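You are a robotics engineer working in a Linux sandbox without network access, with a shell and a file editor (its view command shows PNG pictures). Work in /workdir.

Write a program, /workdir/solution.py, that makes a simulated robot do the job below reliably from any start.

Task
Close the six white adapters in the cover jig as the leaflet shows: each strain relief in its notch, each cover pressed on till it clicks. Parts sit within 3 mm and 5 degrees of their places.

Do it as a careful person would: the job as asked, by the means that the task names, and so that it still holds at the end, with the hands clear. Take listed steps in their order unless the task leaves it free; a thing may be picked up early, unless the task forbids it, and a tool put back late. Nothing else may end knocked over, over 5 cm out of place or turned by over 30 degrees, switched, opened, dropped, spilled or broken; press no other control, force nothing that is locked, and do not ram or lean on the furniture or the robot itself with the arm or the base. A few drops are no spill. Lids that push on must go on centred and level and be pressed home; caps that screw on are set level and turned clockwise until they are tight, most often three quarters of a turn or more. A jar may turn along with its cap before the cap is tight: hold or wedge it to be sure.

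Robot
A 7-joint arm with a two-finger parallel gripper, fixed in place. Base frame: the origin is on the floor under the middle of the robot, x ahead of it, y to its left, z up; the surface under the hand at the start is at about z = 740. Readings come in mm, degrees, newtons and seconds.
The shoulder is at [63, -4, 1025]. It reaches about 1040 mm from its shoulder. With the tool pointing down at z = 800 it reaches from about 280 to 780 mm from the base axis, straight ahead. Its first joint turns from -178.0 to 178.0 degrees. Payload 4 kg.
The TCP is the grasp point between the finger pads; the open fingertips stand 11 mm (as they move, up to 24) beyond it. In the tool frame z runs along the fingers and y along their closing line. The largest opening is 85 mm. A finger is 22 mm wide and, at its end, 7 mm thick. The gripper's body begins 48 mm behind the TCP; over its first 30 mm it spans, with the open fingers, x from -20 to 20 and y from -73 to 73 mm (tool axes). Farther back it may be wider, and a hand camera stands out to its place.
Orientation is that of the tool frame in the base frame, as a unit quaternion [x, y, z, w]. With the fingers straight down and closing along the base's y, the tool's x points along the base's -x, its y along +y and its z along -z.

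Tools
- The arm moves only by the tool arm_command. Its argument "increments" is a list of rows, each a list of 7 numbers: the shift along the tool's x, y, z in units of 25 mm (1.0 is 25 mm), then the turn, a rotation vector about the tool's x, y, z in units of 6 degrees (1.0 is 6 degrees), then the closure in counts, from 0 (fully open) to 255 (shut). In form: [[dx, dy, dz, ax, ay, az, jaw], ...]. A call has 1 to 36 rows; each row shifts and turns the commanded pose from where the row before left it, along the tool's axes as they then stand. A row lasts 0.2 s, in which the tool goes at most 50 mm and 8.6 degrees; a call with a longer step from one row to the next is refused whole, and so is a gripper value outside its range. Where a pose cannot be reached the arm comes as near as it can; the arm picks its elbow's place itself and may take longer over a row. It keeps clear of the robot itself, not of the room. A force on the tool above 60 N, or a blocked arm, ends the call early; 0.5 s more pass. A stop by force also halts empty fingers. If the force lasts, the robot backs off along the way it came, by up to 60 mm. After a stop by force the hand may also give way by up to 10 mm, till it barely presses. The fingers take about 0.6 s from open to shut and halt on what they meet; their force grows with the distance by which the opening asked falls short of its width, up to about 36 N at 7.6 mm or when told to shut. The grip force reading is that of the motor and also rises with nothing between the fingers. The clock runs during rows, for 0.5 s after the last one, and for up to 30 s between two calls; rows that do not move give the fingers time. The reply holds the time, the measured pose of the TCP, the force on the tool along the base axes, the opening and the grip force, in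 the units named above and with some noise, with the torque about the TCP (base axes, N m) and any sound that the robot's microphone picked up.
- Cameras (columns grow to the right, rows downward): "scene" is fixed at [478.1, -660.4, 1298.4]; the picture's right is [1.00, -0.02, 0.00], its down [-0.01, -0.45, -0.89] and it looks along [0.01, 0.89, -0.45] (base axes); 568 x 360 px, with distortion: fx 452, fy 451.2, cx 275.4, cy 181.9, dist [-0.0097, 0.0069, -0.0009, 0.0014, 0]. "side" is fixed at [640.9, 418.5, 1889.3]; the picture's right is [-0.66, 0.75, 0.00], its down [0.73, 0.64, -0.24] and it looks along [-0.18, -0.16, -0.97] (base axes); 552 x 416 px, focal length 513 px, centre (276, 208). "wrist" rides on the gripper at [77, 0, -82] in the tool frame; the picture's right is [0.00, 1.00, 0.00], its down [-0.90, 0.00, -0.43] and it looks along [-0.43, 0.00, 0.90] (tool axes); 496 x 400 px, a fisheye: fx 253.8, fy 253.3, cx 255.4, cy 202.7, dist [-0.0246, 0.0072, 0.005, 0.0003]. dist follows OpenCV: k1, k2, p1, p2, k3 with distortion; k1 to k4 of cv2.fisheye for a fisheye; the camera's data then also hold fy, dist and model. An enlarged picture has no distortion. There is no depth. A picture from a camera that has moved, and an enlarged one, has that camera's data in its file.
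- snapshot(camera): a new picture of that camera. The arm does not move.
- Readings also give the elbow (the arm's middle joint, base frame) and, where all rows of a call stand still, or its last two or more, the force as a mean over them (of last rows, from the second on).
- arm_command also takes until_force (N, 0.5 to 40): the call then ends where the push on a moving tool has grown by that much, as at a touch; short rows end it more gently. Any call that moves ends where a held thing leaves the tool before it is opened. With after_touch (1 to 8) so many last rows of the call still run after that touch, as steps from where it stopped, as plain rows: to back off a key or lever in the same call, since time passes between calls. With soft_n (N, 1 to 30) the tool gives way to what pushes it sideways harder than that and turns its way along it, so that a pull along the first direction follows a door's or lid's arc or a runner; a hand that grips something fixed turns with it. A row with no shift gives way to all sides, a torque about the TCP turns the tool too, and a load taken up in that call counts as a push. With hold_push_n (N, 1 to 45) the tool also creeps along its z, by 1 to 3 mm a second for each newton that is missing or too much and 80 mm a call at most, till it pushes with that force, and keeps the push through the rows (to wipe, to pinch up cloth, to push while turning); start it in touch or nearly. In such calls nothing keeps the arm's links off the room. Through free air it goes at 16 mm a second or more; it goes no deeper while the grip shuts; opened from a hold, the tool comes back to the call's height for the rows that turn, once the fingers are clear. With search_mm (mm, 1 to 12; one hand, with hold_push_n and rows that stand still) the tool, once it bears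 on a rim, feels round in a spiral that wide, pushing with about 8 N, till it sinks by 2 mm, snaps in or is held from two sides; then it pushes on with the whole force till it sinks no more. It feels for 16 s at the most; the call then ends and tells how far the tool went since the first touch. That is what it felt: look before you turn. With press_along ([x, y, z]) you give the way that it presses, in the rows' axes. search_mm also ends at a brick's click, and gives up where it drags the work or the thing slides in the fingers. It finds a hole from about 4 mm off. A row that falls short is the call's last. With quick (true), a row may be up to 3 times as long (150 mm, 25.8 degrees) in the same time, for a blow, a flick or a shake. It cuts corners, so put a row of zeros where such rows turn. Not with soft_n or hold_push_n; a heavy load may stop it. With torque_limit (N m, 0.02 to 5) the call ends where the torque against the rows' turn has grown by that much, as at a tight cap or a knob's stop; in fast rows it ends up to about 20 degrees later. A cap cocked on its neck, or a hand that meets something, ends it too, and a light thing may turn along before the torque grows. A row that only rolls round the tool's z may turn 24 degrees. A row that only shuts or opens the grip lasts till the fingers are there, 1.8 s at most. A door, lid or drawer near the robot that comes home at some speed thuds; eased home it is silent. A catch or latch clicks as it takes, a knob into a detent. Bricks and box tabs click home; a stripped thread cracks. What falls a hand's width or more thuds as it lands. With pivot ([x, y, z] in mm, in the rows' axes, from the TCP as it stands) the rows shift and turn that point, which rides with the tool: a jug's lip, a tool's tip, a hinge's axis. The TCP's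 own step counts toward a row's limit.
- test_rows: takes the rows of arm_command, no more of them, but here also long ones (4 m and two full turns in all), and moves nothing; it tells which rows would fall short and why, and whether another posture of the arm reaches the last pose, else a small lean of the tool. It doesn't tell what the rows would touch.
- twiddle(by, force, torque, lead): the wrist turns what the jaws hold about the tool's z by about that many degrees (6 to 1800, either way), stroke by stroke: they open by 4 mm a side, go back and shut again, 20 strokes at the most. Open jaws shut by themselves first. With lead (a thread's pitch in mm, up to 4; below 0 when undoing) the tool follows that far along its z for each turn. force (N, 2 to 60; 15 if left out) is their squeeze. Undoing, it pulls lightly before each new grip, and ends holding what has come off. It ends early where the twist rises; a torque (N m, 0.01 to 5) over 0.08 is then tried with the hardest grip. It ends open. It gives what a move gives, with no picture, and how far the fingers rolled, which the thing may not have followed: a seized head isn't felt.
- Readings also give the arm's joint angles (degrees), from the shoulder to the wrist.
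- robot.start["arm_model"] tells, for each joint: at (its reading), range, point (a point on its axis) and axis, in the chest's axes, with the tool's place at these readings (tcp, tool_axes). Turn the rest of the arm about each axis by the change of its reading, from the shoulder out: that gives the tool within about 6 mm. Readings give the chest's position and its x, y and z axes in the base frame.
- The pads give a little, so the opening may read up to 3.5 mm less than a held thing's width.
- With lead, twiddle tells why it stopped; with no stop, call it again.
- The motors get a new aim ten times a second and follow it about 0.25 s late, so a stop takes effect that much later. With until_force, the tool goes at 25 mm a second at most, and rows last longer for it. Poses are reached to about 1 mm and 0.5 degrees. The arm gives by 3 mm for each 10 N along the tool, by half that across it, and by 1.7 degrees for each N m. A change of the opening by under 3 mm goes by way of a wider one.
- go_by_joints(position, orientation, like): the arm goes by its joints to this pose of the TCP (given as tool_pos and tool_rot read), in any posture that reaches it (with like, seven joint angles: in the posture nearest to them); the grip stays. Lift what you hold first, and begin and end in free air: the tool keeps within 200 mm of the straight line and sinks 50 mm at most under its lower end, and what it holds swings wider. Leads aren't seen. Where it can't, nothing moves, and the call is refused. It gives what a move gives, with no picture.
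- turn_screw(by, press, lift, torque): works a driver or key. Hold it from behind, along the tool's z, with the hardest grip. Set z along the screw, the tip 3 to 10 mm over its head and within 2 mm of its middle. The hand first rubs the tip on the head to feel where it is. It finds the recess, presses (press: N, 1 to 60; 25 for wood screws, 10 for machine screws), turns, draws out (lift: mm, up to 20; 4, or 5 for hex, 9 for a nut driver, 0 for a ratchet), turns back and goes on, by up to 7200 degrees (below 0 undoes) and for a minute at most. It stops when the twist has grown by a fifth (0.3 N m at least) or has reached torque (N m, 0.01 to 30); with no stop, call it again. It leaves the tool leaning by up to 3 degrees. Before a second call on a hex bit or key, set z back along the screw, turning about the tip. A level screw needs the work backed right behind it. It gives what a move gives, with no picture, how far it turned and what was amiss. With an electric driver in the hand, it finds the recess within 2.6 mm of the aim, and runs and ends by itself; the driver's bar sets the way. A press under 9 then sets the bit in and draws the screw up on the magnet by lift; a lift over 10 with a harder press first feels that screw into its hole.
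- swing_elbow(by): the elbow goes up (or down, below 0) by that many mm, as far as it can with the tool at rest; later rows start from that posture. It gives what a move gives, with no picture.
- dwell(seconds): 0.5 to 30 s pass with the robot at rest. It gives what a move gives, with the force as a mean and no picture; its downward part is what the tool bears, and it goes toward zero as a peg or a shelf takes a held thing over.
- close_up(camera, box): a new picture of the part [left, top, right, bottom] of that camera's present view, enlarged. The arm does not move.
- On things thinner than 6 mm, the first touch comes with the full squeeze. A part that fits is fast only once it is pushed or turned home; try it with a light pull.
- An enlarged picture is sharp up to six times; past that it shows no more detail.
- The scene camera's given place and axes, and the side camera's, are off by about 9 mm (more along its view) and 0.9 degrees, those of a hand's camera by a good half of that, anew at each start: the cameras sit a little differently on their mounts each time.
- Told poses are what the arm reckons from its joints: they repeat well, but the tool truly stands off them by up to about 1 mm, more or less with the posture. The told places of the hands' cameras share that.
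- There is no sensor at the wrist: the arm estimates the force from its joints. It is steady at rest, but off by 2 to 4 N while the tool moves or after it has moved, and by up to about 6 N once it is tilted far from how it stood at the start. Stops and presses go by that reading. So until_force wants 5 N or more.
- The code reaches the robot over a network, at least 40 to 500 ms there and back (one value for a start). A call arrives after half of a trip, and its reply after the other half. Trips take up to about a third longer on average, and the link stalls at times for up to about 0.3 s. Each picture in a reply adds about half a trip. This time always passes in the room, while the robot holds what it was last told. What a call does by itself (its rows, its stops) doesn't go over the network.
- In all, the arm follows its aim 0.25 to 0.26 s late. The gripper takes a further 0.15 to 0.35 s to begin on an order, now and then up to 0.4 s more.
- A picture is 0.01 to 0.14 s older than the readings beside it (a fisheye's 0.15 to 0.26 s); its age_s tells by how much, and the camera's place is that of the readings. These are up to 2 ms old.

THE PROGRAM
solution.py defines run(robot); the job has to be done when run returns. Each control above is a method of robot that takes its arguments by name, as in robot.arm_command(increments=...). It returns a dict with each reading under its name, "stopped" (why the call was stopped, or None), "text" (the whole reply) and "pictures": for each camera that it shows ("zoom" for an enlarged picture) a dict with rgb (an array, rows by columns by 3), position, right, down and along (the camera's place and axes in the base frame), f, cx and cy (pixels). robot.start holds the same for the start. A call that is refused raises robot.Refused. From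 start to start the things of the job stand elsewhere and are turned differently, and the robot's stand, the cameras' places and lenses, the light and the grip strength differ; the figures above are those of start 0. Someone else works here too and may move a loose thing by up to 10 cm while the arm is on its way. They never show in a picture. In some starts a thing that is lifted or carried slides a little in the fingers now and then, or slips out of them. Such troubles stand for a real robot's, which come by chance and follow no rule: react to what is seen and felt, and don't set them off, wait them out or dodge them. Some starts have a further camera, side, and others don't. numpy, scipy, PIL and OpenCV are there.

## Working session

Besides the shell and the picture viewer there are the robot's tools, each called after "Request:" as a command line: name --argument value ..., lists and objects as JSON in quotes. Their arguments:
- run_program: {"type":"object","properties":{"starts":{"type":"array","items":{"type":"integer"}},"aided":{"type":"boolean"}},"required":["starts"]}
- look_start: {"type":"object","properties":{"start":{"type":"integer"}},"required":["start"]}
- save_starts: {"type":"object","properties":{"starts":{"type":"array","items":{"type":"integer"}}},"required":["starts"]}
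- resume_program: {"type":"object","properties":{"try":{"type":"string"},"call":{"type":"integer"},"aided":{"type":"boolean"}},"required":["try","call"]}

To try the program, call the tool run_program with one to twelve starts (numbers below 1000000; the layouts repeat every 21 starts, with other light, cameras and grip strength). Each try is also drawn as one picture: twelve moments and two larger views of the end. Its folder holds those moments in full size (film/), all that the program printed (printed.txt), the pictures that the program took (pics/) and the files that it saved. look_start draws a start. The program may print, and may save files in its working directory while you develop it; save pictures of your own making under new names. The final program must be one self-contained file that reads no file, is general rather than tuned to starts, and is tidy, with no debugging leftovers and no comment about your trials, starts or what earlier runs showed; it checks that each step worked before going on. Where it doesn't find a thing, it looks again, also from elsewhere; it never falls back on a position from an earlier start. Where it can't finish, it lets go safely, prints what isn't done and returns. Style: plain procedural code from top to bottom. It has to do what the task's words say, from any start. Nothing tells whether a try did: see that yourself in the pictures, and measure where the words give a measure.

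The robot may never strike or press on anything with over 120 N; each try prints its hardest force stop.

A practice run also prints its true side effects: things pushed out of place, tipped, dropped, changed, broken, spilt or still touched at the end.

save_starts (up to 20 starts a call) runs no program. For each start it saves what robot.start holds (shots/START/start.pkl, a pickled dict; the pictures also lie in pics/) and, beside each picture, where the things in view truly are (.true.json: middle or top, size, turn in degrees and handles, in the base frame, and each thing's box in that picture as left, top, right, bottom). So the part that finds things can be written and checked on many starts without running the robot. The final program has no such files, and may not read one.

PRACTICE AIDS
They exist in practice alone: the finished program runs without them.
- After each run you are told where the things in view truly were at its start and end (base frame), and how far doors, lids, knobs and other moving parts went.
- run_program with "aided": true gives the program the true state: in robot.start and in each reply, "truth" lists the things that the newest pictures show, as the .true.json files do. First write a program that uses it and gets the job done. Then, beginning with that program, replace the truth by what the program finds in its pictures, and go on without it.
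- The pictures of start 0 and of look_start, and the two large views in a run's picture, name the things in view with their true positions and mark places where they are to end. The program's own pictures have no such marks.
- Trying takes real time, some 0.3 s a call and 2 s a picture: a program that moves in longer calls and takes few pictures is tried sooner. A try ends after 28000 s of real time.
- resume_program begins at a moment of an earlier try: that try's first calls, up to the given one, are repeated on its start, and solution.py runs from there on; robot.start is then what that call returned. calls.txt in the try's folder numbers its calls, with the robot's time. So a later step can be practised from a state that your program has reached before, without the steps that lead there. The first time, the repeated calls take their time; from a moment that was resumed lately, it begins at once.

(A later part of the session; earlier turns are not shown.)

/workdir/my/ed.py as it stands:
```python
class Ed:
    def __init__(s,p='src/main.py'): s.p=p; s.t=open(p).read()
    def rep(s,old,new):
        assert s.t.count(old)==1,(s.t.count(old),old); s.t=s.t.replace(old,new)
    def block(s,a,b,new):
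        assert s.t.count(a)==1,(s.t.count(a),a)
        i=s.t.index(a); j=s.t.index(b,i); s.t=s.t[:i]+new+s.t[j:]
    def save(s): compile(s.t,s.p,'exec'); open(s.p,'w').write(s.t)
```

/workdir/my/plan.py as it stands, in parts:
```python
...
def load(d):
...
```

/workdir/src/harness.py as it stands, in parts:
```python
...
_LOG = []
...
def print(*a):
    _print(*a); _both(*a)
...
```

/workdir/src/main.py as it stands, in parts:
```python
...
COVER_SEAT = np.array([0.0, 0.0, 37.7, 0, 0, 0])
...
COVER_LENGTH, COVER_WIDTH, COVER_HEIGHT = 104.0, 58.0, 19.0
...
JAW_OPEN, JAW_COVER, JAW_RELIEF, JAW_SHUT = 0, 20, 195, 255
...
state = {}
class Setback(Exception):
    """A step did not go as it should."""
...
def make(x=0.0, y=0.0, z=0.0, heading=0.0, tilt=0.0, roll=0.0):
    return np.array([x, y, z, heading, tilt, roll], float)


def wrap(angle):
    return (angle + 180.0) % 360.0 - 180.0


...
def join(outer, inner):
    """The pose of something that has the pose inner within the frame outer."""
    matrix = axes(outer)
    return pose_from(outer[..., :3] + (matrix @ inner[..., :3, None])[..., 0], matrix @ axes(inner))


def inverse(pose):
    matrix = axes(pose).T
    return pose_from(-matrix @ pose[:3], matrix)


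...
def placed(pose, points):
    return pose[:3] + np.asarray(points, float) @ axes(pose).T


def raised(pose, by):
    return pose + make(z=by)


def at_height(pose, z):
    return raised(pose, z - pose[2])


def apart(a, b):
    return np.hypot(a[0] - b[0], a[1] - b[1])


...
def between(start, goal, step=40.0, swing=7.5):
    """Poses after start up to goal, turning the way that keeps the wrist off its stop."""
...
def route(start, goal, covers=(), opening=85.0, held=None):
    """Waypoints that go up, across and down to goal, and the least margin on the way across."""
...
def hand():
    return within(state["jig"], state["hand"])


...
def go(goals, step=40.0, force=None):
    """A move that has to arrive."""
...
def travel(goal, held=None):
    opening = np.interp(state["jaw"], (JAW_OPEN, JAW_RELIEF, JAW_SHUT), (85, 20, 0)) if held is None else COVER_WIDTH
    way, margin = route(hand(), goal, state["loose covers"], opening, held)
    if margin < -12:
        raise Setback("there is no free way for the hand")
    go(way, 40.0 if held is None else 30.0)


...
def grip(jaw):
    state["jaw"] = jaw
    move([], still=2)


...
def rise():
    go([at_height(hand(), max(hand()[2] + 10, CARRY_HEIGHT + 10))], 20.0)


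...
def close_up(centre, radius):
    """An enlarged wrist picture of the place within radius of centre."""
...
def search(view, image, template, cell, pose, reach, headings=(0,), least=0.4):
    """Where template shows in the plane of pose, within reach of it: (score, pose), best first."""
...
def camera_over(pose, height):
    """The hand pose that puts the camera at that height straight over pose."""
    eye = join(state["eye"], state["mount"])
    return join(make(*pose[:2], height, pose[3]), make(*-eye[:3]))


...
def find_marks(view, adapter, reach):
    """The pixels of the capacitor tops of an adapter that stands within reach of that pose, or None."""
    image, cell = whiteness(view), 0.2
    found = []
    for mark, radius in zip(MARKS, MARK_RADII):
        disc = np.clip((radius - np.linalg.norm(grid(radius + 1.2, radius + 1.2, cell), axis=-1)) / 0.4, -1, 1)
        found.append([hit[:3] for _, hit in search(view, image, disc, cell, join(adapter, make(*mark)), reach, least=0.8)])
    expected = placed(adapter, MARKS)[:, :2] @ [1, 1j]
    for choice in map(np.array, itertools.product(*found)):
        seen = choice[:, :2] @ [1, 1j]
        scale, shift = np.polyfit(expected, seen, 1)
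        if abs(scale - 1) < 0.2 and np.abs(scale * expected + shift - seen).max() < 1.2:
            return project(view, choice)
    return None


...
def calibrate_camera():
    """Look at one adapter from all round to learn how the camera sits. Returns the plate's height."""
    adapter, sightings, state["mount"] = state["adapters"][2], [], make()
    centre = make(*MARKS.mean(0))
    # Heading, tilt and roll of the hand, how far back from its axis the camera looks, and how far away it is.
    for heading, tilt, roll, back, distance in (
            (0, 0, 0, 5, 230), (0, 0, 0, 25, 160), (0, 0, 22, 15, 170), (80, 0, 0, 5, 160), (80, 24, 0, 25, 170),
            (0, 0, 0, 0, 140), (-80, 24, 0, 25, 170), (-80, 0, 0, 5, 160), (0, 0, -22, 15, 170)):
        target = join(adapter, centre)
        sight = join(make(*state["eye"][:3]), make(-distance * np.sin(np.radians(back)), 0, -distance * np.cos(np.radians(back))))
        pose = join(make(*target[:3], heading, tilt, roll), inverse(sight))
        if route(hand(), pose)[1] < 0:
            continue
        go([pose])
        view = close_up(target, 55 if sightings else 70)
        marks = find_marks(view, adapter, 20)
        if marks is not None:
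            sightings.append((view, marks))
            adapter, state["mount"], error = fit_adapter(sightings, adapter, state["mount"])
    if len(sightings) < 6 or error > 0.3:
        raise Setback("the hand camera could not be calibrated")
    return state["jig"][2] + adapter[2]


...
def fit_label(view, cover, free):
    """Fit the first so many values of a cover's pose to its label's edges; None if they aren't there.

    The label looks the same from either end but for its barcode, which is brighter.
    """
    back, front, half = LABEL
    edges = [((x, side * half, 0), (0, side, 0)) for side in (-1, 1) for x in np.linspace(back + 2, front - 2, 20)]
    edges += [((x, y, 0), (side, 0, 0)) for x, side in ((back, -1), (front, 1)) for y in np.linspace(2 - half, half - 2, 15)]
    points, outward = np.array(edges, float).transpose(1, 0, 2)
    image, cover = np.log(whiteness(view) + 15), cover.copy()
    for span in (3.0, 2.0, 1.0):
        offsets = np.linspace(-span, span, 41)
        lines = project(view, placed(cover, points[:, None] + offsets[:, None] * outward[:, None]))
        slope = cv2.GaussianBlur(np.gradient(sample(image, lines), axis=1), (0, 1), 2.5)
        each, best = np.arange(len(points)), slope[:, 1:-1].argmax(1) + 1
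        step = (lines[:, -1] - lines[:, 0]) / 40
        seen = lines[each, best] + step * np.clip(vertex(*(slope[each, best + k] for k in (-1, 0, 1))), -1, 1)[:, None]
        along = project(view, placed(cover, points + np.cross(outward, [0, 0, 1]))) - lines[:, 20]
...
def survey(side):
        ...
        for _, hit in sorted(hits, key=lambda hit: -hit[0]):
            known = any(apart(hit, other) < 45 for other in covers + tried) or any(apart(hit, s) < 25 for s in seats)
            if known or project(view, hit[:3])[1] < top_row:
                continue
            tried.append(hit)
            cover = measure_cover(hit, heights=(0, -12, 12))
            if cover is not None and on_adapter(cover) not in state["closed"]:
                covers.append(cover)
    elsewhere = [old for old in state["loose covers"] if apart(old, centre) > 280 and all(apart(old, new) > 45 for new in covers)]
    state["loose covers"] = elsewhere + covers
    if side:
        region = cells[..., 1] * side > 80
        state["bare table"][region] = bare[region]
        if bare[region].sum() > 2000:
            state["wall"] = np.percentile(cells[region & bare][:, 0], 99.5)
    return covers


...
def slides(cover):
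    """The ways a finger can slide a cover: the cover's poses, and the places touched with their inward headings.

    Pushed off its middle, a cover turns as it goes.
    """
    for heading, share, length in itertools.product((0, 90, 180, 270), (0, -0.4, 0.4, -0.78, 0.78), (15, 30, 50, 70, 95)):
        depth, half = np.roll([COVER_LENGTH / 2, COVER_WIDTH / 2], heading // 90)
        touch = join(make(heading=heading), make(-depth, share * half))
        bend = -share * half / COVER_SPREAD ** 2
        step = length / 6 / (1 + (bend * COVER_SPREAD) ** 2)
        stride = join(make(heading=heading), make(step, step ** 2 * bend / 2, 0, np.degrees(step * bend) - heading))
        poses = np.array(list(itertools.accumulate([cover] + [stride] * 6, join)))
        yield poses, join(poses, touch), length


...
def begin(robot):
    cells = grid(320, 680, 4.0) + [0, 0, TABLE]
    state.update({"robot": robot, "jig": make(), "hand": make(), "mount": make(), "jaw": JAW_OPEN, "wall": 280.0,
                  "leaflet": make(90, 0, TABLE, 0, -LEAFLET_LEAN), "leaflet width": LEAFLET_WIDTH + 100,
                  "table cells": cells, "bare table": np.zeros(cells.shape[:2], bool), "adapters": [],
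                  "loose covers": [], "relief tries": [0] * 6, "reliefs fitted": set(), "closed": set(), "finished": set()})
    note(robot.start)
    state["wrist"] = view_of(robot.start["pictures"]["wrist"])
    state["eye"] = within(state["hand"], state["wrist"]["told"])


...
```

```bash
cd /workdir; cat > /tmp/e7.py <<'EOF'
import sys; sys.path.insert(0,'my')
from ed import Ed
e=Ed()
e.rep('''        found.append([hit[:3] for _, hit in search(view, image, disc, cell, join(adapter, make(*mark)), reach, least=0.8)])
''','''        hits = search(view, image, disc, cell, join(adapter, make(*mark)), reach, least=0.8)
        found.append([hit[:3] for _, hit in hits])
''')
e.rep('''        sight = join(make(*state["eye"][:3]), make(-distance * np.sin(np.radians(back)), 0, -distance * np.cos(np.radians(back))))
''','''        sight = make(*placed(make(*state["eye"][:3], tilt=-back), [0, 0, -distance]))
''')
e.rep('''    edges += [((x, y, 0), (side, 0, 0)) for x, side in ((back, -1), (front, 1)) for y in np.linspace(2 - half, half - 2, 15)]
''','''    edges += [((x, y, 0), (side, 0, 0)) for x, side in ((back, -1), (front, 1))
              for y in np.linspace(2 - half, half - 2, 15)]
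''')
e.rep('''    elsewhere = [old for old in state["loose covers"] if apart(old, centre) > 280 and all(apart(old, new) > 45 for new in covers)]
''','''    elsewhere = [old for old in state["loose covers"]
                 if apart(old, centre) > 280 and all(apart(old, new) > 45 for new in covers)]
''')
e.rep('''    for heading, share, length in itertools.product((0, 90, 180, 270), (0, -0.4, 0.4, -0.78, 0.78), (15, 30, 50, 70, 95)):
''','''    for heading, share, length in itertools.product(
            (0, 90, 180, 270), (0, -0.4, 0.4, -0.78, 0.78), (15, 30, 50, 70, 95)):
''')
e.rep('''                  "loose covers": [], "relief tries": [0] * 6, "reliefs fitted": set(), "closed": set(), "finished": set()})
''','''                  "loose covers": [], "relief tries": [0] * 6, "reliefs fitted": set(), "closed": set(),
                  "finished": set()})
''')
e.save()
sys.path.insert(0,'src'); from main import *
print(placed(make(1,2,3,tilt=-25),[0,0,-100]), np.array([1,2,3])+[-100*np.sin(np.radians(25)),0,-100*np.cos(np.radians(25))])
EOF
python3 /tmp/e7.py; cat > src/x11.py <<'EOF'

# experiment: let covers fall over the jig
_put = put_cover_on
_n = [0]
def put_cover_on(held, index):
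    rng = np.random.default_rng(int(state['robot'].start['pictures']['wrist']['rgb'].sum()) + _n[0])
    _n[0] += 1
    if _n[0] not in DROPS: return _put(held, index)
    goal = raised(join(join(state['adapters'][index], COVER_SEAT), inverse(held)), 37)
    way = route(hand(), goal, state['loose covers'], COVER_WIDTH, held)[0]
    path = np.vstack([between(a, b, 5.0) for a, b in zip(way, way[1:])])
    k = rng.choice(np.flatnonzero((np.abs(path[:, 1]) < 290) & (np.abs(path[:, 0]) < 110)))
    go([way[0], *path[:k][::8], path[k]], 30.0)
    grip(JAW_COVER)
    c = join(hand(), held)
    rise(); travel(camera_over(c, 260)); close_up(at_height(c, 20), 110); _LOG[-1]['tag'] = (_n[0], 'drop')
    near = [f"{placed(inverse(state['jig']), np.array(t['centre'])).round()} yaw {wrap(t['yaw'] + 90 - state['jig'][3]):.0f} tilt {t['tilt']}" for t in state.get('truth', []) if 'cover' in t['name'] and (t['tilt'] > 1 or abs(t['centre'][2] - 776) > 1.5 and t['centre'][2] > 751)]
    print('@ DROP', _n[0], 'from', c.round(), 'closed', sorted(state['closed']), '->', near)
    raise Setback('test drop')
DROPS = (2, 5, 8)
EOF
cat src/main.py src/harness.py src/x11.py > solution.py
```

```text
[-41.26182617   2.         -87.6307787 ] [-41.26182617   2.         -87.6307787 ]
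```

Request:
run_program --starts '[42,44,45,50,51,53,57,59]' --aided true

```text
start 42: the program ran to its end; ended at 1300 s after 795 calls; force stops 1, the hardest at 60 N; side effects: none; picture: runs/041_start42/film.png
truly, at the start (base frame, mm): open white adapter middle [366.0, 500.0, 764.0], turned -45.0 degrees; open white adapter middle [426.0, 439.0, 764.0], turned -45.0 degrees; open white adapter middle [487.0, 378.0, 764.0], turned -45.0 degrees; open white adapter middle [548.0, 317.0, 764.0], turned -45.0 degrees; open white adapter middle [609.0, 257.0, 764.0], turned -45.0 degrees; open white adapter middle [670.0, 196.0, 764.0], turned -45.0 degrees; white strain relief middle [318.0, 437.0, 753.0], turned -57.0 degrees; white strain relief middle [383.0, 372.0, 753.0], turned -35.0 degrees; white strain relief middle [440.0, 314.0, 753.0], turned -53.0 degrees; white strain relief middle [505.0, 249.0, 753.0], turned -31.0 degrees; white strain relief middle [561.0, 193.0, 753.0], turned -55.0 degrees; white strain relief middle [626.0, 129.0, 753.0], turned -36.0 degrees; white adapter cover middle [188.0, 452.0, 749.0], turned 18.0 degrees; white adapter cover middle [225.0, 576.0, 749.0], turned 22.0 degrees; white adapter cover middle [406.0, 672.0, 749.0], turned 19.0 degrees; white adapter cover middle [898.0, 160.0, 749.0], turned 82.0 degrees
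truly, at the end (base frame, mm): open white adapter middle [320.0, 538.0, 772.0], turned 133.0 degrees; open white adapter middle [441.0, 413.0, 783.0], turned -2.0 degrees; open white adapter middle [487.0, 377.0, 764.0], turned -45.0 degrees; open white adapter middle [548.0, 317.0, 764.0], turned -44.0 degrees; open white adapter middle [609.0, 256.0, 764.0], turned -45.0 degrees; open white adapter middle [670.0, 195.0, 764.0], turned -45.0 degrees; white strain relief middle [262.0, 515.0, 764.0], turned 123.0 degrees; white strain relief middle [408.0, 377.0, 754.0], turned -61.0 degrees; white strain relief middle [458.0, 325.0, 765.0], turned -45.0 degrees; white strain relief middle [519.0, 265.0, 765.0], turned -44.0 degrees; white strain relief middle [580.0, 204.0, 765.0], turned -47.0 degrees; white strain relief middle [640.0, 143.0, 765.0], turned -45.0 degrees; white adapter cover middle [293.0, 561.0, 749.0], turned 141.0 degrees; white adapter cover middle [402.0, 320.0, 764.0], turned 115.0 degrees; white adapter cover middle [167.0, 565.0, 749.0], turned 15.0 degrees; white adapter cover middle [761.0, 113.0, 749.0], turned 55.0 degrees

start 44: the program ran to its end; ended at 952 s after 528 calls; force stops 0; side effects: none; picture: runs/041_start44/film.png
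truly, at the start (base frame, mm): open white adapter middle [295.0, 641.0, 764.0], turned -45.0 degrees; open white adapter middle [356.0, 581.0, 764.0], turned -45.0 degrees; open white adapter middle [416.0, 520.0, 764.0], turned -45.0 degrees; open white adapter middle [477.0, 459.0, 764.0], turned -45.0 degrees; open white adapter middle [538.0, 398.0, 764.0], turned -45.0 degrees; open white adapter middle [599.0, 337.0, 764.0], turned -45.0 degrees; white strain relief middle [247.0, 578.0, 753.0], turned -57.0 degrees; white strain relief middle [312.0, 513.0, 753.0], turned -35.0 degrees; white strain relief middle [369.0, 456.0, 753.0], turned -53.0 degrees; white strain relief middle [434.0, 391.0, 753.0], turned -31.0 degrees; white strain relief middle [491.0, 334.0, 753.0], turned -55.0 degrees; white strain relief middle [555.0, 270.0, 753.0], turned -36.0 degrees; white adapter cover middle [127.0, 660.0, 749.0], turned -1.0 degrees; white adapter cover middle [229.0, 875.0, 749.0], turned -113.0 degrees; white adapter cover middle [353.0, 831.0, 749.0], turned -64.0 degrees; white adapter cover middle [767.0, 430.0, 749.0], turned 147.0 degrees
truly, at the end (base frame, mm): open white adapter middle [295.0, 642.0, 764.0], turned -45.0 degrees; open white adapter middle [355.0, 580.0, 764.0], turned -45.0 degrees; open white adapter middle [417.0, 520.0, 764.0], turned -45.0 degrees; open white adapter middle [477.0, 459.0, 764.0], turned -45.0 degrees; open white adapter middle [538.0, 399.0, 764.0], turned -45.0 degrees; open white adapter middle [599.0, 338.0, 764.0], turned -45.0 degrees; white strain relief middle [266.0, 590.0, 765.0], turned -45.0 degrees; white strain relief middle [326.0, 528.0, 765.0], turned -44.0 degrees; white strain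 relief middle [387.0, 468.0, 765.0], turned -45.0 degrees; white strain relief middle [448.0, 406.0, 765.0], turned -44.0 degrees; white strain relief middle [509.0, 347.0, 766.0], turned -46.0 degrees; white strain relief middle [569.0, 286.0, 765.0], turned -47.0 degrees; white adapter cover middle [295.0, 642.0, 776.0], turned -45.0 degrees; white adapter cover middle [355.0, 580.0, 776.0], turned -45.0 degrees; white adapter cover middle [222.0, 716.0, 749.0], turned 118.0 degrees; white adapter cover middle [538.0, 399.0, 776.0], turned -45.0 degrees

start 45: the program ran to its end; ended at 1049 s after 554 calls; force stops 0; side effects: none; picture: runs/041_start45/film.png
truly, at the start (base frame, mm): open white adapter middle [295.0, 500.0, 764.0], turned -45.0 degrees; open white adapter middle [356.0, 439.0, 764.0], turned -45.0 degrees; open white adapter middle [416.0, 378.0, 764.0], turned -45.0 degrees; open white adapter middle [477.0, 317.0, 764.0], turned -45.0 degrees; open white adapter middle [538.0, 257.0, 764.0], turned -45.0 degrees; open white adapter middle [599.0, 196.0, 764.0], turned -45.0 degrees; white strain relief middle [247.0, 437.0, 753.0], turned -57.0 degrees; white strain relief middle [312.0, 372.0, 753.0], turned -35.0 degrees; white strain relief middle [369.0, 314.0, 753.0], turned -53.0 degrees; white strain relief middle [434.0, 249.0, 753.0], turned -31.0 degrees; white strain relief middle [491.0, 193.0, 753.0], turned -55.0 degrees; white strain relief middle [555.0, 129.0, 753.0], turned -36.0 degrees; white adapter cover middle [60.0, 494.0, 749.0], turned 22.0 degrees; white adapter cover middle [167.0, 572.0, 749.0], turned 77.0 degrees; white adapter cover middle [273.0, 704.0, 749.0], turned 104.0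 degrees; white adapter cover middle [894.0, 197.0, 749.0], turned -87.0 degrees
truly, at the end (base frame, mm): open white adapter middle [295.0, 500.0, 764.0], turned -45.0 degrees; open white adapter middle [355.0, 439.0, 764.0], turned -46.0 degrees; open white adapter middle [416.0, 378.0, 764.0], turned -45.0 degrees; open white adapter middle [477.0, 318.0, 764.0], turned -46.0 degrees; open white adapter middle [538.0, 257.0, 764.0], turned -45.0 degrees; open white adapter middle [599.0, 196.0, 764.0], turned -45.0 degrees; white strain relief middle [265.0, 449.0, 765.0], turned -45.0 degrees; white strain relief middle [325.0, 387.0, 765.0], turned -44.0 degrees; white strain relief middle [387.0, 326.0, 765.0], turned -45.0 degrees; white strain relief middle [447.0, 266.0, 765.0], turned -45.0 degrees; white strain relief middle [509.0, 205.0, 766.0], turned -45.0 degrees; white strain relief middle [569.0, 144.0, 765.0], turned -46.0 degrees; white adapter cover middle [295.0, 500.0, 776.0], turned -45.0 degrees; white adapter cover middle [240.0, 494.0, 775.0], turned -23.0 degrees; white adapter cover middle [355.0, 439.0, 776.0], turned -46.0 degrees; white adapter cover middle [538.0, 257.0, 776.0], turned -45.0 degrees

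start 50: the program ran to its end; ended at 924 s after 526 calls; force stops 0; side effects: none; picture: runs/041_start50/film.png
truly, at the start (base frame, mm): open white adapter middle [330.0, 465.0, 764.0], turned -45.0 degrees; open white adapter middle [391.0, 404.0, 764.0], turned -45.0 degrees; open white adapter middle [452.0, 343.0, 764.0], turned -45.0 degrees; open white adapter middle [513.0, 282.0, 764.0], turned -45.0 degrees; open white adapter middle [573.0, 221.0, 764.0], turned -45.0 degrees; open white adapter middle [634.0, 161.0, 764.0], turned -45.0 degrees; white strain relief middle [282.0, 401.0, 753.0], turned -57.0 degrees; white strain relief middle [347.0, 336.0, 753.0], turned -35.0 degrees; white strain relief middle [405.0, 279.0, 753.0], turned -53.0 degrees; white strain relief middle [470.0, 214.0, 753.0], turned -31.0 degrees; white strain relief middle [526.0, 158.0, 753.0], turned -55.0 degrees; white strain relief middle [590.0, 93.0, 753.0], turned -36.0 degrees; white adapter cover middle [95.0, 444.0, 749.0], turned -107.0 degrees; white adapter cover middle [189.0, 536.0, 749.0], turned 80.0 degrees; white adapter cover middle [280.0, 634.0, 749.0], turned -107.0 degrees; white adapter cover middle [867.0, 202.0, 749.0], turned -41.0 degrees
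truly, at the end (base frame, mm): open white adapter middle [330.0, 465.0, 764.0], turned -45.0 degrees; open white adapter middle [391.0, 404.0, 764.0], turned -45.0 degrees; open white adapter middle [452.0, 343.0, 764.0], turned -45.0 degrees; open white adapter middle [512.0, 282.0, 764.0], turned -45.0 degrees; open white adapter middle [573.0, 221.0, 764.0], turned -45.0 degrees; open white adapter middle [634.0, 161.0, 764.0], turned -45.0 degrees; white strain relief middle [301.0, 413.0, 766.0], turned -46.0 degrees; white strain relief middle [361.0, 351.0, 766.0], turned -44.0 degrees; white strain relief middle [422.0, 291.0, 765.0], turned -47.0 degrees; white strain relief middle [483.0, 229.0, 765.0], turned -44.0 degrees; white strain relief middle [544.0, 169.0, 765.0], turned -46.0 degrees; white strain relief middle [604.0, 108.0, 765.0], turned -46.0 degrees; white adapter cover middle [330.0, 465.0, 776.0], turned -45.0 degrees; white adapter cover middle [391.0, 404.0, 776.0], turned -45.0 degrees; white adapter cover middle [452.0, 343.0, 776.0], turned -45.0 degrees; white adapter cover middle [638.0, 201.0, 784.0], turned -37.0 degrees

start 51: the program ran to its end; ended at 1102 s after 706 calls; force stops 0; side effects: none; picture: runs/041_start51/film.png
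truly, at the start (base frame, mm): open white adapter middle [295.0, 500.0, 764.0], turned -45.0 degrees; open white adapter middle [356.0, 439.0, 764.0], turned -45.0 degrees; open white adapter middle [416.0, 378.0, 764.0], turned -45.0 degrees; open white adapter middle [477.0, 317.0, 764.0], turned -45.0 degrees; open white adapter middle [538.0, 257.0, 764.0], turned -45.0 degrees; open white adapter middle [599.0, 196.0, 764.0], turned -45.0 degrees; white strain relief middle [247.0, 437.0, 753.0], turned -57.0 degrees; white strain relief middle [312.0, 372.0, 753.0], turned -35.0 degrees; white strain relief middle [369.0, 314.0, 753.0], turned -53.0 degrees; white strain relief middle [434.0, 249.0, 753.0], turned -31.0 degrees; white strain relief middle [491.0, 193.0, 753.0], turned -55.0 degrees; white strain relief middle [555.0, 129.0, 753.0], turned -36.0 degrees; white adapter cover middle [66.0, 493.0, 749.0], turned -81.0 degrees; white adapter cover middle [169.0, 620.0, 749.0], turned 58.0 degrees; white adapter cover middle [278.0, 676.0, 749.0], turned -37.0 degrees; white adapter cover middle [873.0, 212.0, 749.0], turned 11.0 degrees
truly, at the end (base frame, mm): open white adapter middle [295.0, 499.0, 764.0], turned -45.0 degrees; open white adapter middle [355.0, 439.0, 764.0], turned -45.0 degrees; open white adapter middle [416.0, 379.0, 764.0], turned -45.0 degrees; open white adapter middle [477.0, 318.0, 764.0], turned -45.0 degrees; open white adapter middle [539.0, 257.0, 764.0], turned -45.0 degrees; open white adapter middle [600.0, 196.0, 764.0], turned -45.0 degrees; white strain relief middle [266.0, 448.0, 766.0], turned -46.0 degrees; white strain relief middle [325.0, 387.0, 765.0], turned -45.0 degrees; white strain relief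 middle [387.0, 326.0, 765.0], turned -45.0 degrees; white strain relief middle [448.0, 265.0, 765.0], turned -45.0 degrees; white strain relief middle [510.0, 204.0, 766.0], turned -44.0 degrees; white strain relief middle [570.0, 144.0, 765.0], turned -46.0 degrees; white adapter cover middle [295.0, 499.0, 776.0], turned -45.0 degrees; white adapter cover middle [355.0, 439.0, 776.0], turned -45.0 degrees; white adapter cover middle [416.0, 379.0, 776.0], turned -45.0 degrees; white adapter cover middle [483.0, 312.0, 780.0], turned -45.0 degrees

start 53: the program ran to its end; ended at 1359 s after 799 calls; force stops 0; side effects: none; picture: runs/041_start53/film.png
truly, at the start (base frame, mm): open white adapter middle [512.0, 295.0, 764.0], turned -90.0 degrees; open white adapter middle [512.0, 209.0, 764.0], turned -90.0 degrees; open white adapter middle [512.0, 123.0, 764.0], turned -90.0 degrees; open white adapter middle [512.0, 37.0, 764.0], turned -90.0 degrees; open white adapter middle [512.0, -49.0, 764.0], turned -90.0 degrees; open white adapter middle [512.0, -135.0, 764.0], turned -90.0 degrees; white strain relief middle [433.0, 284.0, 753.0], turned -102.0 degrees; white strain relief middle [433.0, 192.0, 753.0], turned -80.0 degrees; white strain relief middle [433.0, 111.0, 753.0], turned -98.0 degrees; white strain relief middle [433.0, 19.0, 753.0], turned -76.0 degrees; white strain relief middle [433.0, -60.0, 753.0], turned -100.0 degrees; white strain relief middle [433.0, -151.0, 753.0], turned -81.0 degrees; white adapter cover middle [338.0, 433.0, 749.0], turned -141.0 degrees; white adapter cover middle [713.0, 362.0, 749.0], turned -82.0 degrees; white adapter cover middle [695.0, 480.0, 749.0], turned -99.0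 degrees; white adapter cover middle [689.0, -287.0, 749.0], turned 100.0 degrees
truly, at the end (base frame, mm): open white adapter middle [512.0, 313.0, 771.0], turned -95.0 degrees; open white adapter middle [511.0, 208.0, 764.0], turned -90.0 degrees; open white adapter middle [512.0, 123.0, 764.0], turned -90.0 degrees; open white adapter middle [512.0, 37.0, 764.0], turned -90.0 degrees; open white adapter middle [512.0, -49.0, 764.0], turned -90.0 degrees; open white adapter middle [512.0, -135.0, 764.0], turned -90.0 degrees; white strain relief middle [454.0, 302.0, 769.0], turned -94.0 degrees; white strain relief middle [453.0, 192.0, 766.0], turned -91.0 degrees; white strain relief middle [455.0, 107.0, 765.0], turned -91.0 degrees; white strain relief middle [454.0, 22.0, 767.0], turned -91.0 degrees; white strain relief middle [454.0, -65.0, 765.0], turned -91.0 degrees; white strain relief middle [454.0, -151.0, 765.0], turned -90.0 degrees; white adapter cover middle [512.0, 311.0, 782.0], turned -95.0 degrees; white adapter cover middle [615.0, 245.0, 774.0], turned 159.0 degrees; white adapter cover middle [511.0, 208.0, 776.0], turned -90.0 degrees; white adapter cover middle [512.0, 37.0, 776.0], turned -91.0 degrees

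start 57: the program ran to its end; ended at 627 s after 422 calls; force stops 0; side effects: none; picture: runs/041_start57/film.png
truly, at the start (base frame, mm): open white adapter middle [512.0, 145.0, 764.0], turned -90.0 degrees; open white adapter middle [512.0, 59.0, 764.0], turned -90.0 degrees; open white adapter middle [512.0, -27.0, 764.0], turned -90.0 degrees; open white adapter middle [512.0, -113.0, 764.0], turned -90.0 degrees; open white adapter middle [512.0, -199.0, 764.0], turned -90.0 degrees; open white adapter middle [512.0, -285.0, 764.0], turned -90.0 degrees; white strain relief middle [433.0, 134.0, 753.0], turned -102.0 degrees; white strain relief middle [433.0, 42.0, 753.0], turned -80.0 degrees; white strain relief middle [433.0, -39.0, 753.0], turned -98.0 degrees; white strain relief middle [433.0, -131.0, 753.0], turned -76.0 degrees; white strain relief middle [433.0, -210.0, 753.0], turned -100.0 degrees; white strain relief middle [433.0, -301.0, 753.0], turned -81.0 degrees; white adapter cover middle [338.0, 279.0, 749.0], turned -81.0 degrees; white adapter cover middle [467.0, 311.0, 749.0], turned -29.0 degrees; white adapter cover middle [619.0, 266.0, 749.0], turned -20.0 degrees; white adapter cover middle [658.0, -430.0, 749.0], turned 22.0 degrees
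truly, at the end (base frame, mm): open white adapter middle [512.0, 144.0, 764.0], turned -89.0 degrees; open white adapter middle [512.0, 58.0, 764.0], turned -90.0 degrees; open white adapter middle [513.0, -27.0, 764.0], turned -90.0 degrees; open white adapter middle [512.0, -113.0, 764.0], turned -90.0 degrees; open white adapter middle [512.0, -200.0, 764.0], turned -90.0 degrees; open white adapter middle [512.0, -285.0, 764.0], turned -90.0 degrees; white strain relief middle [455.0, 128.0, 766.0], turned -91.0 degrees; white strain relief middle [454.0, 42.0, 765.0], turned -90.0 degrees; white strain relief middle [455.0, -43.0, 765.0], turned -90.0 degrees; white strain relief middle [453.0, -129.0, 765.0], turned -90.0 degrees; white strain relief middle [455.0, -216.0, 766.0], turned -91.0 degrees; white strain relief middle [454.0, -301.0, 765.0], turned -90.0 degrees; white adapter cover middle [512.0, 144.0, 776.0], turned -89.0 degrees; white adapter cover middle [429.0, 116.0, 779.0], turned -81.0 degrees; white adapter cover middle [512.0, 58.0, 776.0], turned -90.0 degrees; white adapter cover middle [512.0, -200.0, 776.0], turned -90.0 degrees

start 59: the program ran to its end; ended at 2709 s after 1495 calls; force stops 0; side effects: none; picture: runs/041_start59/film.png
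truly, at the start (base frame, mm): open white adapter middle [512.0, 95.0, 764.0], turned -90.0 degrees; open white adapter middle [512.0, 9.0, 764.0], turned -90.0 degrees; open white adapter middle [512.0, -77.0, 764.0], turned -90.0 degrees; open white adapter middle [512.0, -163.0, 764.0], turned -90.0 degrees; open white adapter middle [512.0, -249.0, 764.0], turned -90.0 degrees; open white adapter middle [512.0, -335.0, 764.0], turned -90.0 degrees; white strain relief middle [433.0, 84.0, 753.0], turned -102.0 degrees; white strain relief middle [433.0, -8.0, 753.0], turned -80.0 degrees; white strain relief middle [433.0, -89.0, 753.0], turned -98.0 degrees; white strain relief middle [433.0, -181.0, 753.0], turned -76.0 degrees; white strain relief middle [433.0, -260.0, 753.0], turned -100.0 degrees; white strain relief middle [433.0, -351.0, 753.0], turned -81.0 degrees; white adapter cover middle [332.0, 183.0, 749.0], turned -159.0 degrees; white adapter cover middle [448.0, 234.0, 749.0], turned 156.0 degrees; white adapter cover middle [688.0, 182.0, 749.0], turned -136.0 degrees; white adapter cover middle [700.0, -496.0, 749.0], turned 66.0 degrees
truly, at the end (base frame, mm): open white adapter middle [653.0, 149.0, 761.0], turned -112.0 degrees; open white adapter middle [512.0, 9.0, 764.0], turned -89.0 degrees; open white adapter middle [513.0, -76.0, 764.0], turned -90.0 degrees; open white adapter middle [513.0, -162.0, 764.0], turned -90.0 degrees; open white adapter middle [513.0, -210.0, 778.0], turned 65.0 degrees; open white adapter middle [675.0, 264.0, 756.0], turned -70.0 degrees; white strain relief middle [701.0, 113.0, 758.0], turned -111.0 degrees; white strain relief middle [455.0, -7.0, 766.0], turned -90.0 degrees; white strain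 relief middle [455.0, -92.0, 765.0], turned -94.0 degrees; white strain relief middle [465.0, -179.0, 768.0], turned -109.0 degrees; white strain relief middle [474.0, -170.0, 778.0], turned -104.0 degrees; white strain relief middle [627.0, 229.0, 760.0], turned -70.0 degrees; white adapter cover middle [653.0, 149.0, 749.0], turned -111.0 degrees; white adapter cover middle [513.0, -76.0, 776.0], turned -89.0 degrees; white adapter cover middle [512.0, 9.0, 776.0], turned -90.0 degrees; white adapter cover middle [555.0, -496.0, 749.0], turned 90.0 degrees
```

```bash
cd /workdir; for d in runs/041_*; do echo "## $d"; grep -E "DROP|Setback|closed\.|^== shift" $d/printed.txt | grep -v "test drop" | cut -c1-175 | uniq -c | head -9; done; python3 - <<'EOF'
import pickle,glob,cv2,numpy as np
tiles=[]
for d in sorted(glob.glob('runs/041_*')):
    for v in pickle.load(open(d+'/log.pkl','rb')):
        if v.get('tag') and v['tag'][1]=='drop':
            im=cv2.resize(v['rgb'],(260,260),interpolation=cv2.INTER_AREA); cv2.putText(im,f"{d[14:]}.{v['tag'][0]} c{v['call']}",(4,16),0,0.55,(255,0,255),2); tiles.append(im)
while len(tiles)%5: tiles.append(tiles[0]*0)
cv2.imwrite('my/a.png',np.vstack([np.hstack(tiles[i:i+5]) for i in range(0,len(tiles),5)])[...,::-1])
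EOF
```

```text
## runs/041_start42
      1 @ DROP 2 from [-17. 186.  76.  16.  -0.  -0.] closed [0] -> ['[-18. 181.  44.] yaw 16 tilt 10']
      1 Setback: no cover can be taken as it lies
      1 == shift_cover ([145.27 306.71 10.1 63.73 -0 0], [-16.33 0 6.36 0 8 0], [80 340 11 60 0 0]) t=359.9 call 214
      1 Setback: the hand did not get where it should (stopped in row 13: the force on the tool passed its limit at 60 N (the readings are from after the stop); the commanded pose is 
      1 == shift_cover ([81.42 335.7 21.19 56.15 -7.12 9.06], [-2.62 0 7.3 0 16 0], [-100 400 11 60 0 0]) t=437.5 call 259
      1 Setback: adapter 2 was not found in its place
      1 @ DROP 5 from [  -7. -145.   75.   -6.   -0.    0.] closed [0, 5] -> ['[-13. 308.   0.] yaw -174 tilt 180', '[-107.   61.   15.] yaw 160 tilt 164']
      1 == shift_cover ([132.19 -403.19 10.18 126.68 -0 0], [4.47 -0 7.9 180 28 0], [0 -340 11 100 0 0]) t=598.0 call 360
      2 Setback: adapter 5 was not found in its place
## runs/041_start44
      1 == shift_cover ([173.14 307.72 10.55 -18.6 -0 0], [-22.08 0 6.74 0 48 0], [-40 340 11 340 0 0]) t=336.2 call 187
      1 @ DROP 2 from [-26. 257.  75. -12.  -0.  -0.] closed [0] -> ['[ -1. 319.   0.] yaw 163 tilt 180']
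      1 == shift_cover ([52.93 422.92 10.5 -101.38 -0 0], [5.19 -0 7.86 180 33 0], [-120 400 11 260 0 0]) t=443.4 call 245
      1 @ DROP 5 from [ -19. -277.   74.  -63.    0.   -0.] closed [0, 1, 5] -> ['[ -1. 319.   0.] yaw 163 tilt 180']
      1 == shift_cover ([179.4 -268.39 9.7 -167.8 -0 0], [33.57 -0 7.72 180 22 0], [0 -400 11 200 0 0]) t=626.8 call 351
      1 == shift_cover ([-51.43 -234.53 43.61 -58.38 -0.26 22.87], [0 0 5.02 0 -0 0], [-100 -340 11 300 0 0]) t=713.8 call 396
      1 5 of 6 adapters are closed.
## runs/041_start45
      1 Setback: the fingers did not close squarely on a cover
      1 @ DROP 2 from [-61. 262.  75.  59.  -0.   0.] closed [0] -> ['[-52. 256.  26.] yaw 66 tilt 42']
      1 == shift_cover ([124.97 373.52 9.88 149.31 -0 0], [1.33 -0 6.36 180 8 0], [100 360 11 140 0 0]) t=438.0 call 233
      1 Setback: no cover can be taken as it lies
      1 @ DROP 5 from [  -9. -278.   75.  -42.   -0.    0.] closed [0, 1, 5] -> ['[-47. 248.  26.] yaw 22 tilt 43']
      1 == shift_cover ([205.28 -423.92 9.6 -42.62 -0 0], [-4.47 0 7.9 0 28 0], [60 -380 11 320 0 0]) t=674.4 call 357
      1 Setback: the strain relief of adapter 1 is not in its notch
      1 Setback: the strain relief of adapter 6 is not in its notch
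      3 Setback: no cover can be taken as it lies
## runs/041_start50
      1 @ DROP 2 from [-10. 157.  76.  15.   0.   0.] closed [0] -> ['[-11. 155.  43.] yaw 14 tilt 5']
      1 Setback: no cover can be taken as it lies
      1 Setback: adapter 2 was not found in its place
      1 Setback: no cover can be taken as it lies
      1 Setback: adapter 2 was not found in its place
      1 Setback: no cover can be taken as it lies
      1 == shift_cover ([-8.47 -400.75 10.31 148.44 -0 0], [0 0 5.02 180 -0 0], [0 -400 11 180 0 0]) t=490.7 call 284
      1 == shift_cover ([190.44 -351.33 11.43 3.67 -0 0], [-4.47 0 7.9 0 28 0], [40 -360 11 0 0 0]) t=572.5 call 328
      1 @ DROP 5 from [  18. -202.   76.   -0.   -0.    0.] closed [0, 4, 5] -> ['[-11. 155.  43.] yaw 14 tilt 5', '[  28. -191.   35.] yaw 8 tilt 38']
## runs/041_start51
      1 @ DROP 2 from [ -6. 198.  76.  27.   0.  -0.] closed [0] -> ['[ -6. 199.  46.] yaw 27 tilt 0']
      1 == shift_cover ([-6.14 197.72 56.27 27.16 -0.06 -0.22], [0 0 5.02 0 -0 0], [-20 340 11 20 0 0]) t=340.2 call 211
      1 @ DROP 5 from [ -81. -285.   74.   37.   -0.   -0.] closed [0, 1, 2] -> []
      1 == shift_cover ([-77.68 -285.24 24.01 32.73 7.51 3.67], [0 0 5.02 0 -0 0], [-120 -340 11 40 0 0]) t=487.6 call 313
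      1 == shift_cover ([166.23 -364.18 11.07 30.13 -0 0], [-5.19 0 7.86 0 33 0], [60 -360 11 20 0 0]) t=623.4 call 400
      1 Setback: the hand did not get where it should (stopped in row 7: the held thing left the tool; the commanded pose is now the measured one)
      1 == shift_cover ([164.2 -364.3 11.16 30 -0 0], [-5.19 0 7.86 0 33 0], [60 -360 11 20 0 0]) t=654.0 call 420
      1 @ DROP 8 from [ -5. -48.  76.   0.   0.   0.] closed [0, 1, 2, 4, 5] -> ['[ -4. -51.  31.] yaw -0 tilt 14']
     20 Setback: no cover can be taken as it lies
## runs/041_start53
      1 == shift_cover ([199.16 277.52 7.48 6.27 -6.72 -2.63], [-4.47 0 7.9 0 28 0], [140 300 11 0 0 0]) t=300.6 call 187
      1 @ DROP 2 from [ 93. 244.  74.   0.   0.  -0.] closed [0] -> ['[ 94. 237.  23.] yaw 2 tilt 27']
      1 == shift_cover ([180.21 396.57 9.77 -9.43 -0 0], [-3.57 0 7.72 0 22 0], [100 360 11 0 0 0]) t=364.2 call 230
      1 Setback: a cover slipped in the fingers
      1 @ DROP 5 from [  -3. -218.   74.   -0.   -0.    0.] closed [0, 1] -> ['[ -3. 227.  33.] yaw -5 tilt 12', '[100. 161.  25.] yaw -111 tilt 123']
      2 Setback: adapter 6 was not found in its place
      1 == shift_cover ([-3.44 -218.49 37.17 -0.1 0.14 -0.03], [0 0 5.02 0 -0 0], [-180 -340 11 0 0 0]) t=941.4 call 529
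      1 Setback: the strain relief of adapter 1 is not in its notch
      1 @ DROP 8 from [  -3. -111.   75.  -35.   -0.   -0.] closed [0, 1, 4, 5] -> ['[ -3. 227.  33.] yaw -5 tilt 12', '[100. 161.  25.] yaw -111 tilt 123', '[  -3. -111.   46.] yaw -
## runs/041_start57
      1 @ DROP 2 from [-20. 216.  74.  22.   0.  -0.] closed [0] -> ['[-20. 216.  46.] yaw 22 tilt 0']
      1 Setback: no cover can be taken as it lies
      1 @ DROP 5 from [ -19. -246.   75.  -29.   -0.   -0.] closed [0, 1, 5] -> ['[-88. 183.  30.] yaw 2 tilt 60']
      1 == shift_cover ([143.11 -363.21 10.34 111.57 -0 0], [1.33 -0 6.36 180 8 0], [120 -340 11 100 0 0]) t=456.0 call 308
      3 Setback: the strain relief of adapter 1 is not in its notch
      1 4 of 6 adapters are closed.
## runs/041_start59
      1 @ DROP 2 from [-32. 231.  75. -54.   0.  -0.] closed [0] -> ['[-41. 247.  33.] yaw -55 tilt 37']
      1 == shift_cover ([55.9 -388.12 10.85 86.51 -0 0], [15 0 5.02 0 -0 0], [40 -380 11 80 0 0]) t=528.6 call 288
      1 @ DROP 5 from [  11. -211.   75.   25.    0.    0.] closed [0, 1, 5] -> ['[-74. 224.  29.] yaw -79 tilt 39']
      1 == shift_cover ([184.53 -380.32 10.78 156.15 -0 0], [3.57 -0 7.72 180 22 0], [80 -340 11 180 0 0]) t=615.9 call 333
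      1 Setback: the hand did not get where it should (stopped in row 5: the force on the tool changed by as much as was asked; the commanded pose now lies on the row's line, as far a
      1 == shift_cover ([-93.37 -219.54 41.16 10.08 8.38 3.23], [0 0 5.02 0 -0 0], [-100 -340 11 20 0 0]) t=707.9 call 371
      1 == shift_cover ([-100.43 -341.85 28.91 20 0 -0.3], [0 0 5.02 0 -0 0], [-80 -360 11 20 0 0]) t=747.1 call 395
      1 == shift_cover ([-78.95 -361.24 29.24 20.09 0.06 0.21], [0 0 5.02 0 -0 0], [-60 -360 11 20 0 0]) t=780.7 call 414
      1 == shift_cover ([-59.8 -361.18 29.34 19.67 0.05 -0.04], [0 0 5.02 0 -0 0], [-40 -360 11 20 0 0]) t=813.9 call 433
```

View /workdir/my/a.png

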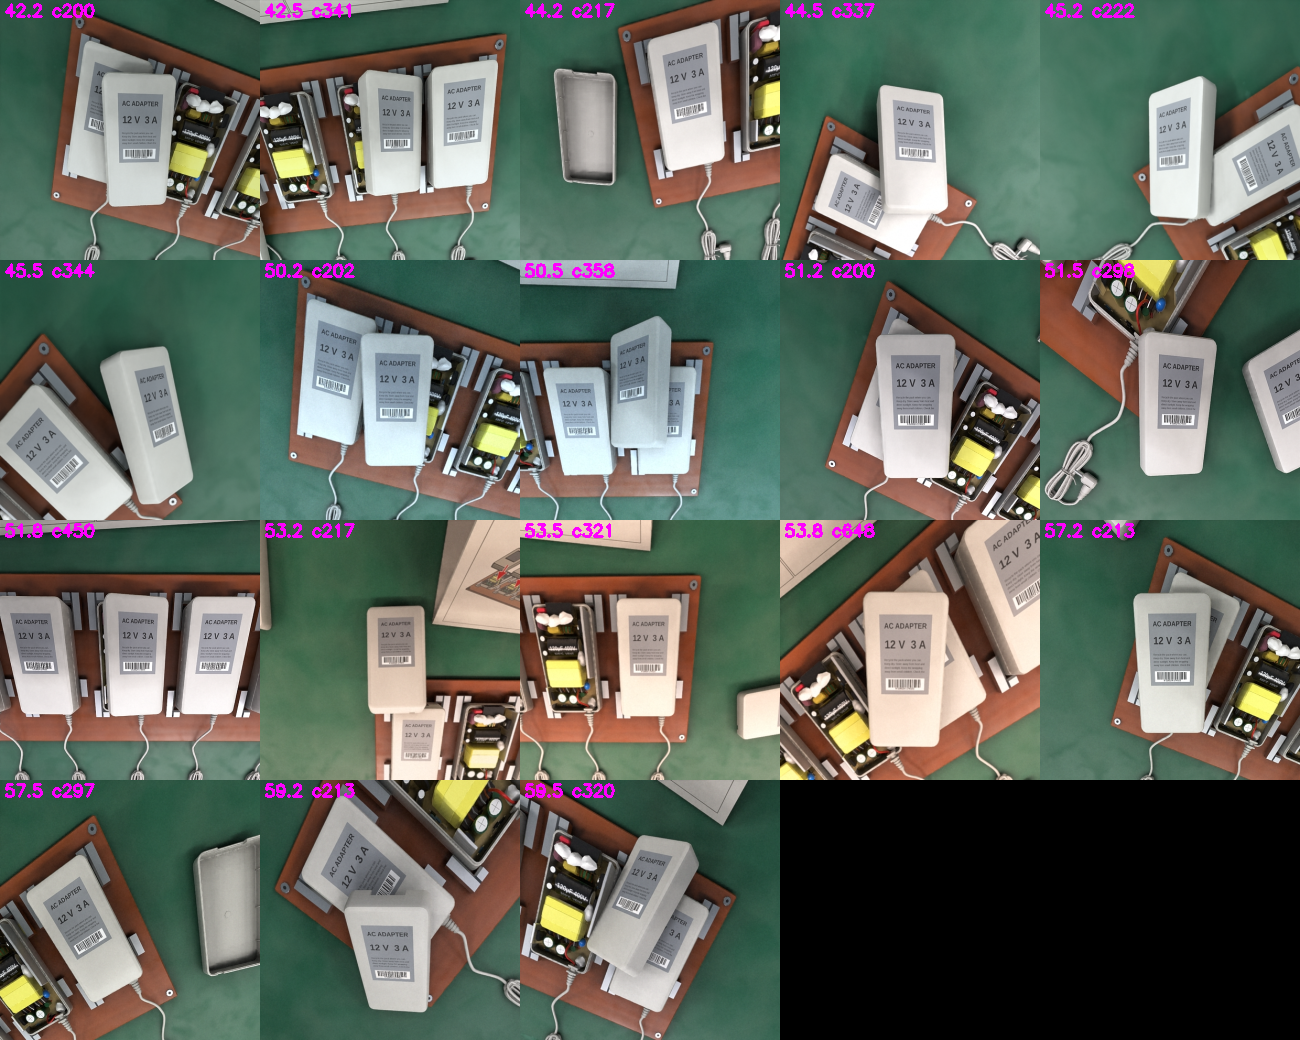

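```bash
cd /workdir; grep -H "STOP stopped" runs/0[234]*/moves.txt | grep -v "f=[0-9]" | grep -E "w (19|20|78|79)" | sed -E 's/runs.([^/]*).moves.txt:/\1/; s/ err .* w / w /; s/ j \[.*\] / /' | cut -c1-150; ls -d runs/0[234]* | wc -l; echo; grep -B3 -A1 "force on the tool passed" runs/041_start42/moves.txt | cut -c1-200 | head -8; echo; grep -B7 "^Setback: a cover slipped" runs/041_start53/moves.txt | cut -c1-200; echo; grep -B9 -m1 "^Setback: the hand did not" runs/041_start59/moves.txt | cut -c1-200
```

```text
032_start15   197 t=310.3 move3 f=None at [-33.18 298.72 78.99 41.99 0.08 0.21] w 20.0 STOP stopped in row 9: 
032_start4   240 t=390.6 move3 f=None at [170.75 367.68 62.21 -12.76 22.63 0.2] w 19.9 STOP stopped in row 3: 
033_start21   238 t=407.8 move3 f=None at [59.91 263.58 80.5 44.04 0 -0.16] w 19.9 STOP stopped in row 9: 
033_start31   224 t=355.9 move3 f=None at [-5.33 356.4 80.38 19.81 27.98 0.48] w 20.0 STOP stopped in row 10:
041_start51   408 t=640.3 move3 f=None at [119.46 -364.06 78.12 26.42 33.1 -0.34] w 20.0 STOP stopped in row 7: 
86

   240 t=405.6 move0 f=None at [80.64 339 16.89 59.81 -0.09 -0.07] err  F [0.0, 1.2, 1.8] w 58.0 j [63, 74, -19, 31, 19, 77, 32] 
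pick_cover ([80.35 339.77 10.79 60.08 -0 0], [0 0 5.02 0 -0 0]) -> [0.34 0 -5.27 0.21 0.25 0]
== put_cover_on ([0.34 0 -5.27 0.21 0.25 0], 1) t=405.6 call 240
   !! 241 ['stopped in row 13: the force on the tool passed its limit at 60 N (the readings are from after the stop); the commanded pose is now the measured one']
   241 t=408.9 move3 f=None at [1.28 136.54 85.49 3.32 0.27 -0.25] err [6.16 9.85 5.2 3.31 0.52 -0.24] F [-1.8, 0.9, 0.9] w 58.0 j [46, 48, -10, 74, 9, 58, -9] STOP stopped in row 13:
Setback: the hand did not get where it should (stopped in row 13: the force on the tool passed its limit at 60 N (the readings are from after the stop); the commanded pose is now the measured one)
   !! 242 ['heard: pop']

   253 t=404.4 move1 f=9 at [99.67 360.78 27.65 0.31 -0.23 0.34] err [-0.62 -0.29 -0.3 0.02 -0.23 0.34] F [0.4, 1.9, 1.0] w 79.0 j [37, 73, -9, 28, 8, 79, -40] 
   254 t=406.0 move1 f=9 at [100.67 360.98 16.55 0.42 0.11 -0.34] err [0.38 -0.09 0.6 0.14 0.11 -0.34] F [0.4, 2.4, 1.4] w 79.0 j [37, 75, -8, 27, 9, 78, -41] 
   255 t=407.9 move0 f=None at [100.77 360.98 16.95 0.42 0.11 -0.34] err  F [0.3, 2.3, 2.7] w 58.1 j [37, 75, -8, 27, 9, 79, -41] 
pick_cover ([100.69 361.28 10.03 0.33 -0 0], [0 0 5.02 0 -0 0]) -> [-0.39 0 -5.63 -0.14 -0.11 0]
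== put_cover_on ([-0.39 0 -5.63 -0.14 -0.11 0], 1) t=407.9 call 255
   256 t=411.6 move3 f=None at [-4.88 125.55 78.55 -0.15 -0 0.23] err [-1.99 -0.23 -1.58 -0.22 -0.11 0.23] F [2.6, 2.7, -1.9] w 58.1 j [17, 40, -12, 93, 10, 48, -33] 
measure_cover ([-5.27 125.57 72.92 -0.29 -0.11 0.23], 18, 0, (0, -5, -10)) -> None
Setback: a cover slipped in the fingers

   356 t=669.3 move1 f=9 at [80.24 -340.68 28.04 -179.84 0.57 -0.12] err [0.18 -0.25 -0.2 -0.05 0.57 -0.12] F [0.4, 0.0, 1.4] w 78.8 j [-32, 74, 39, 32, -38, 82, -128] 
   357 t=671.3 move1 f=9 at [80.34 -340.58 15.84 -179.84 0 0.11] err [0.28 -0.15 -0.4 -0.05 0 0.11] F [0.1, -0.4, 1.8] w 78.8 j [-31, 74, 39, 34, -38, 79, -128] 
   358 t=673.5 move0 f=None at [80.04 -340.88 16.04 -179.72 -0.34 -0.11] err  F [0.6, -0.1, 0.9] w 58.0 j [-32, 74, 39, 34, -38, 79, -127] 
pick_cover ([79.54 -341.2 10.53 180.14 -0 0], [0 0 5.02 0 -0 0]) -> [0.28 -0 -4.63 0.05 -0 -0]
== put_cover_on ([0.28 -0 -4.63 0.05 -0 -0], 4) t=673.5 call 358
   359 t=680.7 move3 f=None at [-3.53 -132.35 80.14 -0.07 0 -0.11] err [0.06 0.47 0.89 -0.02 -0 -0.11] F [0.9, 0.3, 3.1] w 58.0 j [-28, 41, 2, 89, -2, 50, 30] 
measure_cover ([-3.25 -132.36 75.51 -0.02 -0 -0.11], 18, 0, (0, -5, -10)) -> [-1.88 -132.35 75.65 -0.11 -1.94 -0.19]
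      held [1.65 0.01 -4.49 -0.04 -1.94 -0.08]
   361 t=683.4 move1 f=9 at [-4.83 -133.35 73.34 -0.17 1.38 -0.68] err [0.28 -0.51 7.29 -0.21 -0.57 -0.76] F [0.8, 0.3, 2.1] w 58.0 j [-28, 41, 2, 92, -2, 46, 30] STOP stopped in row 5: 
Setback: the hand did not get where it should (stopped in row 5: the force on the tool changed by as much as was asked; the commanded pose now lies on the row's line, as far along as the tool got)
```

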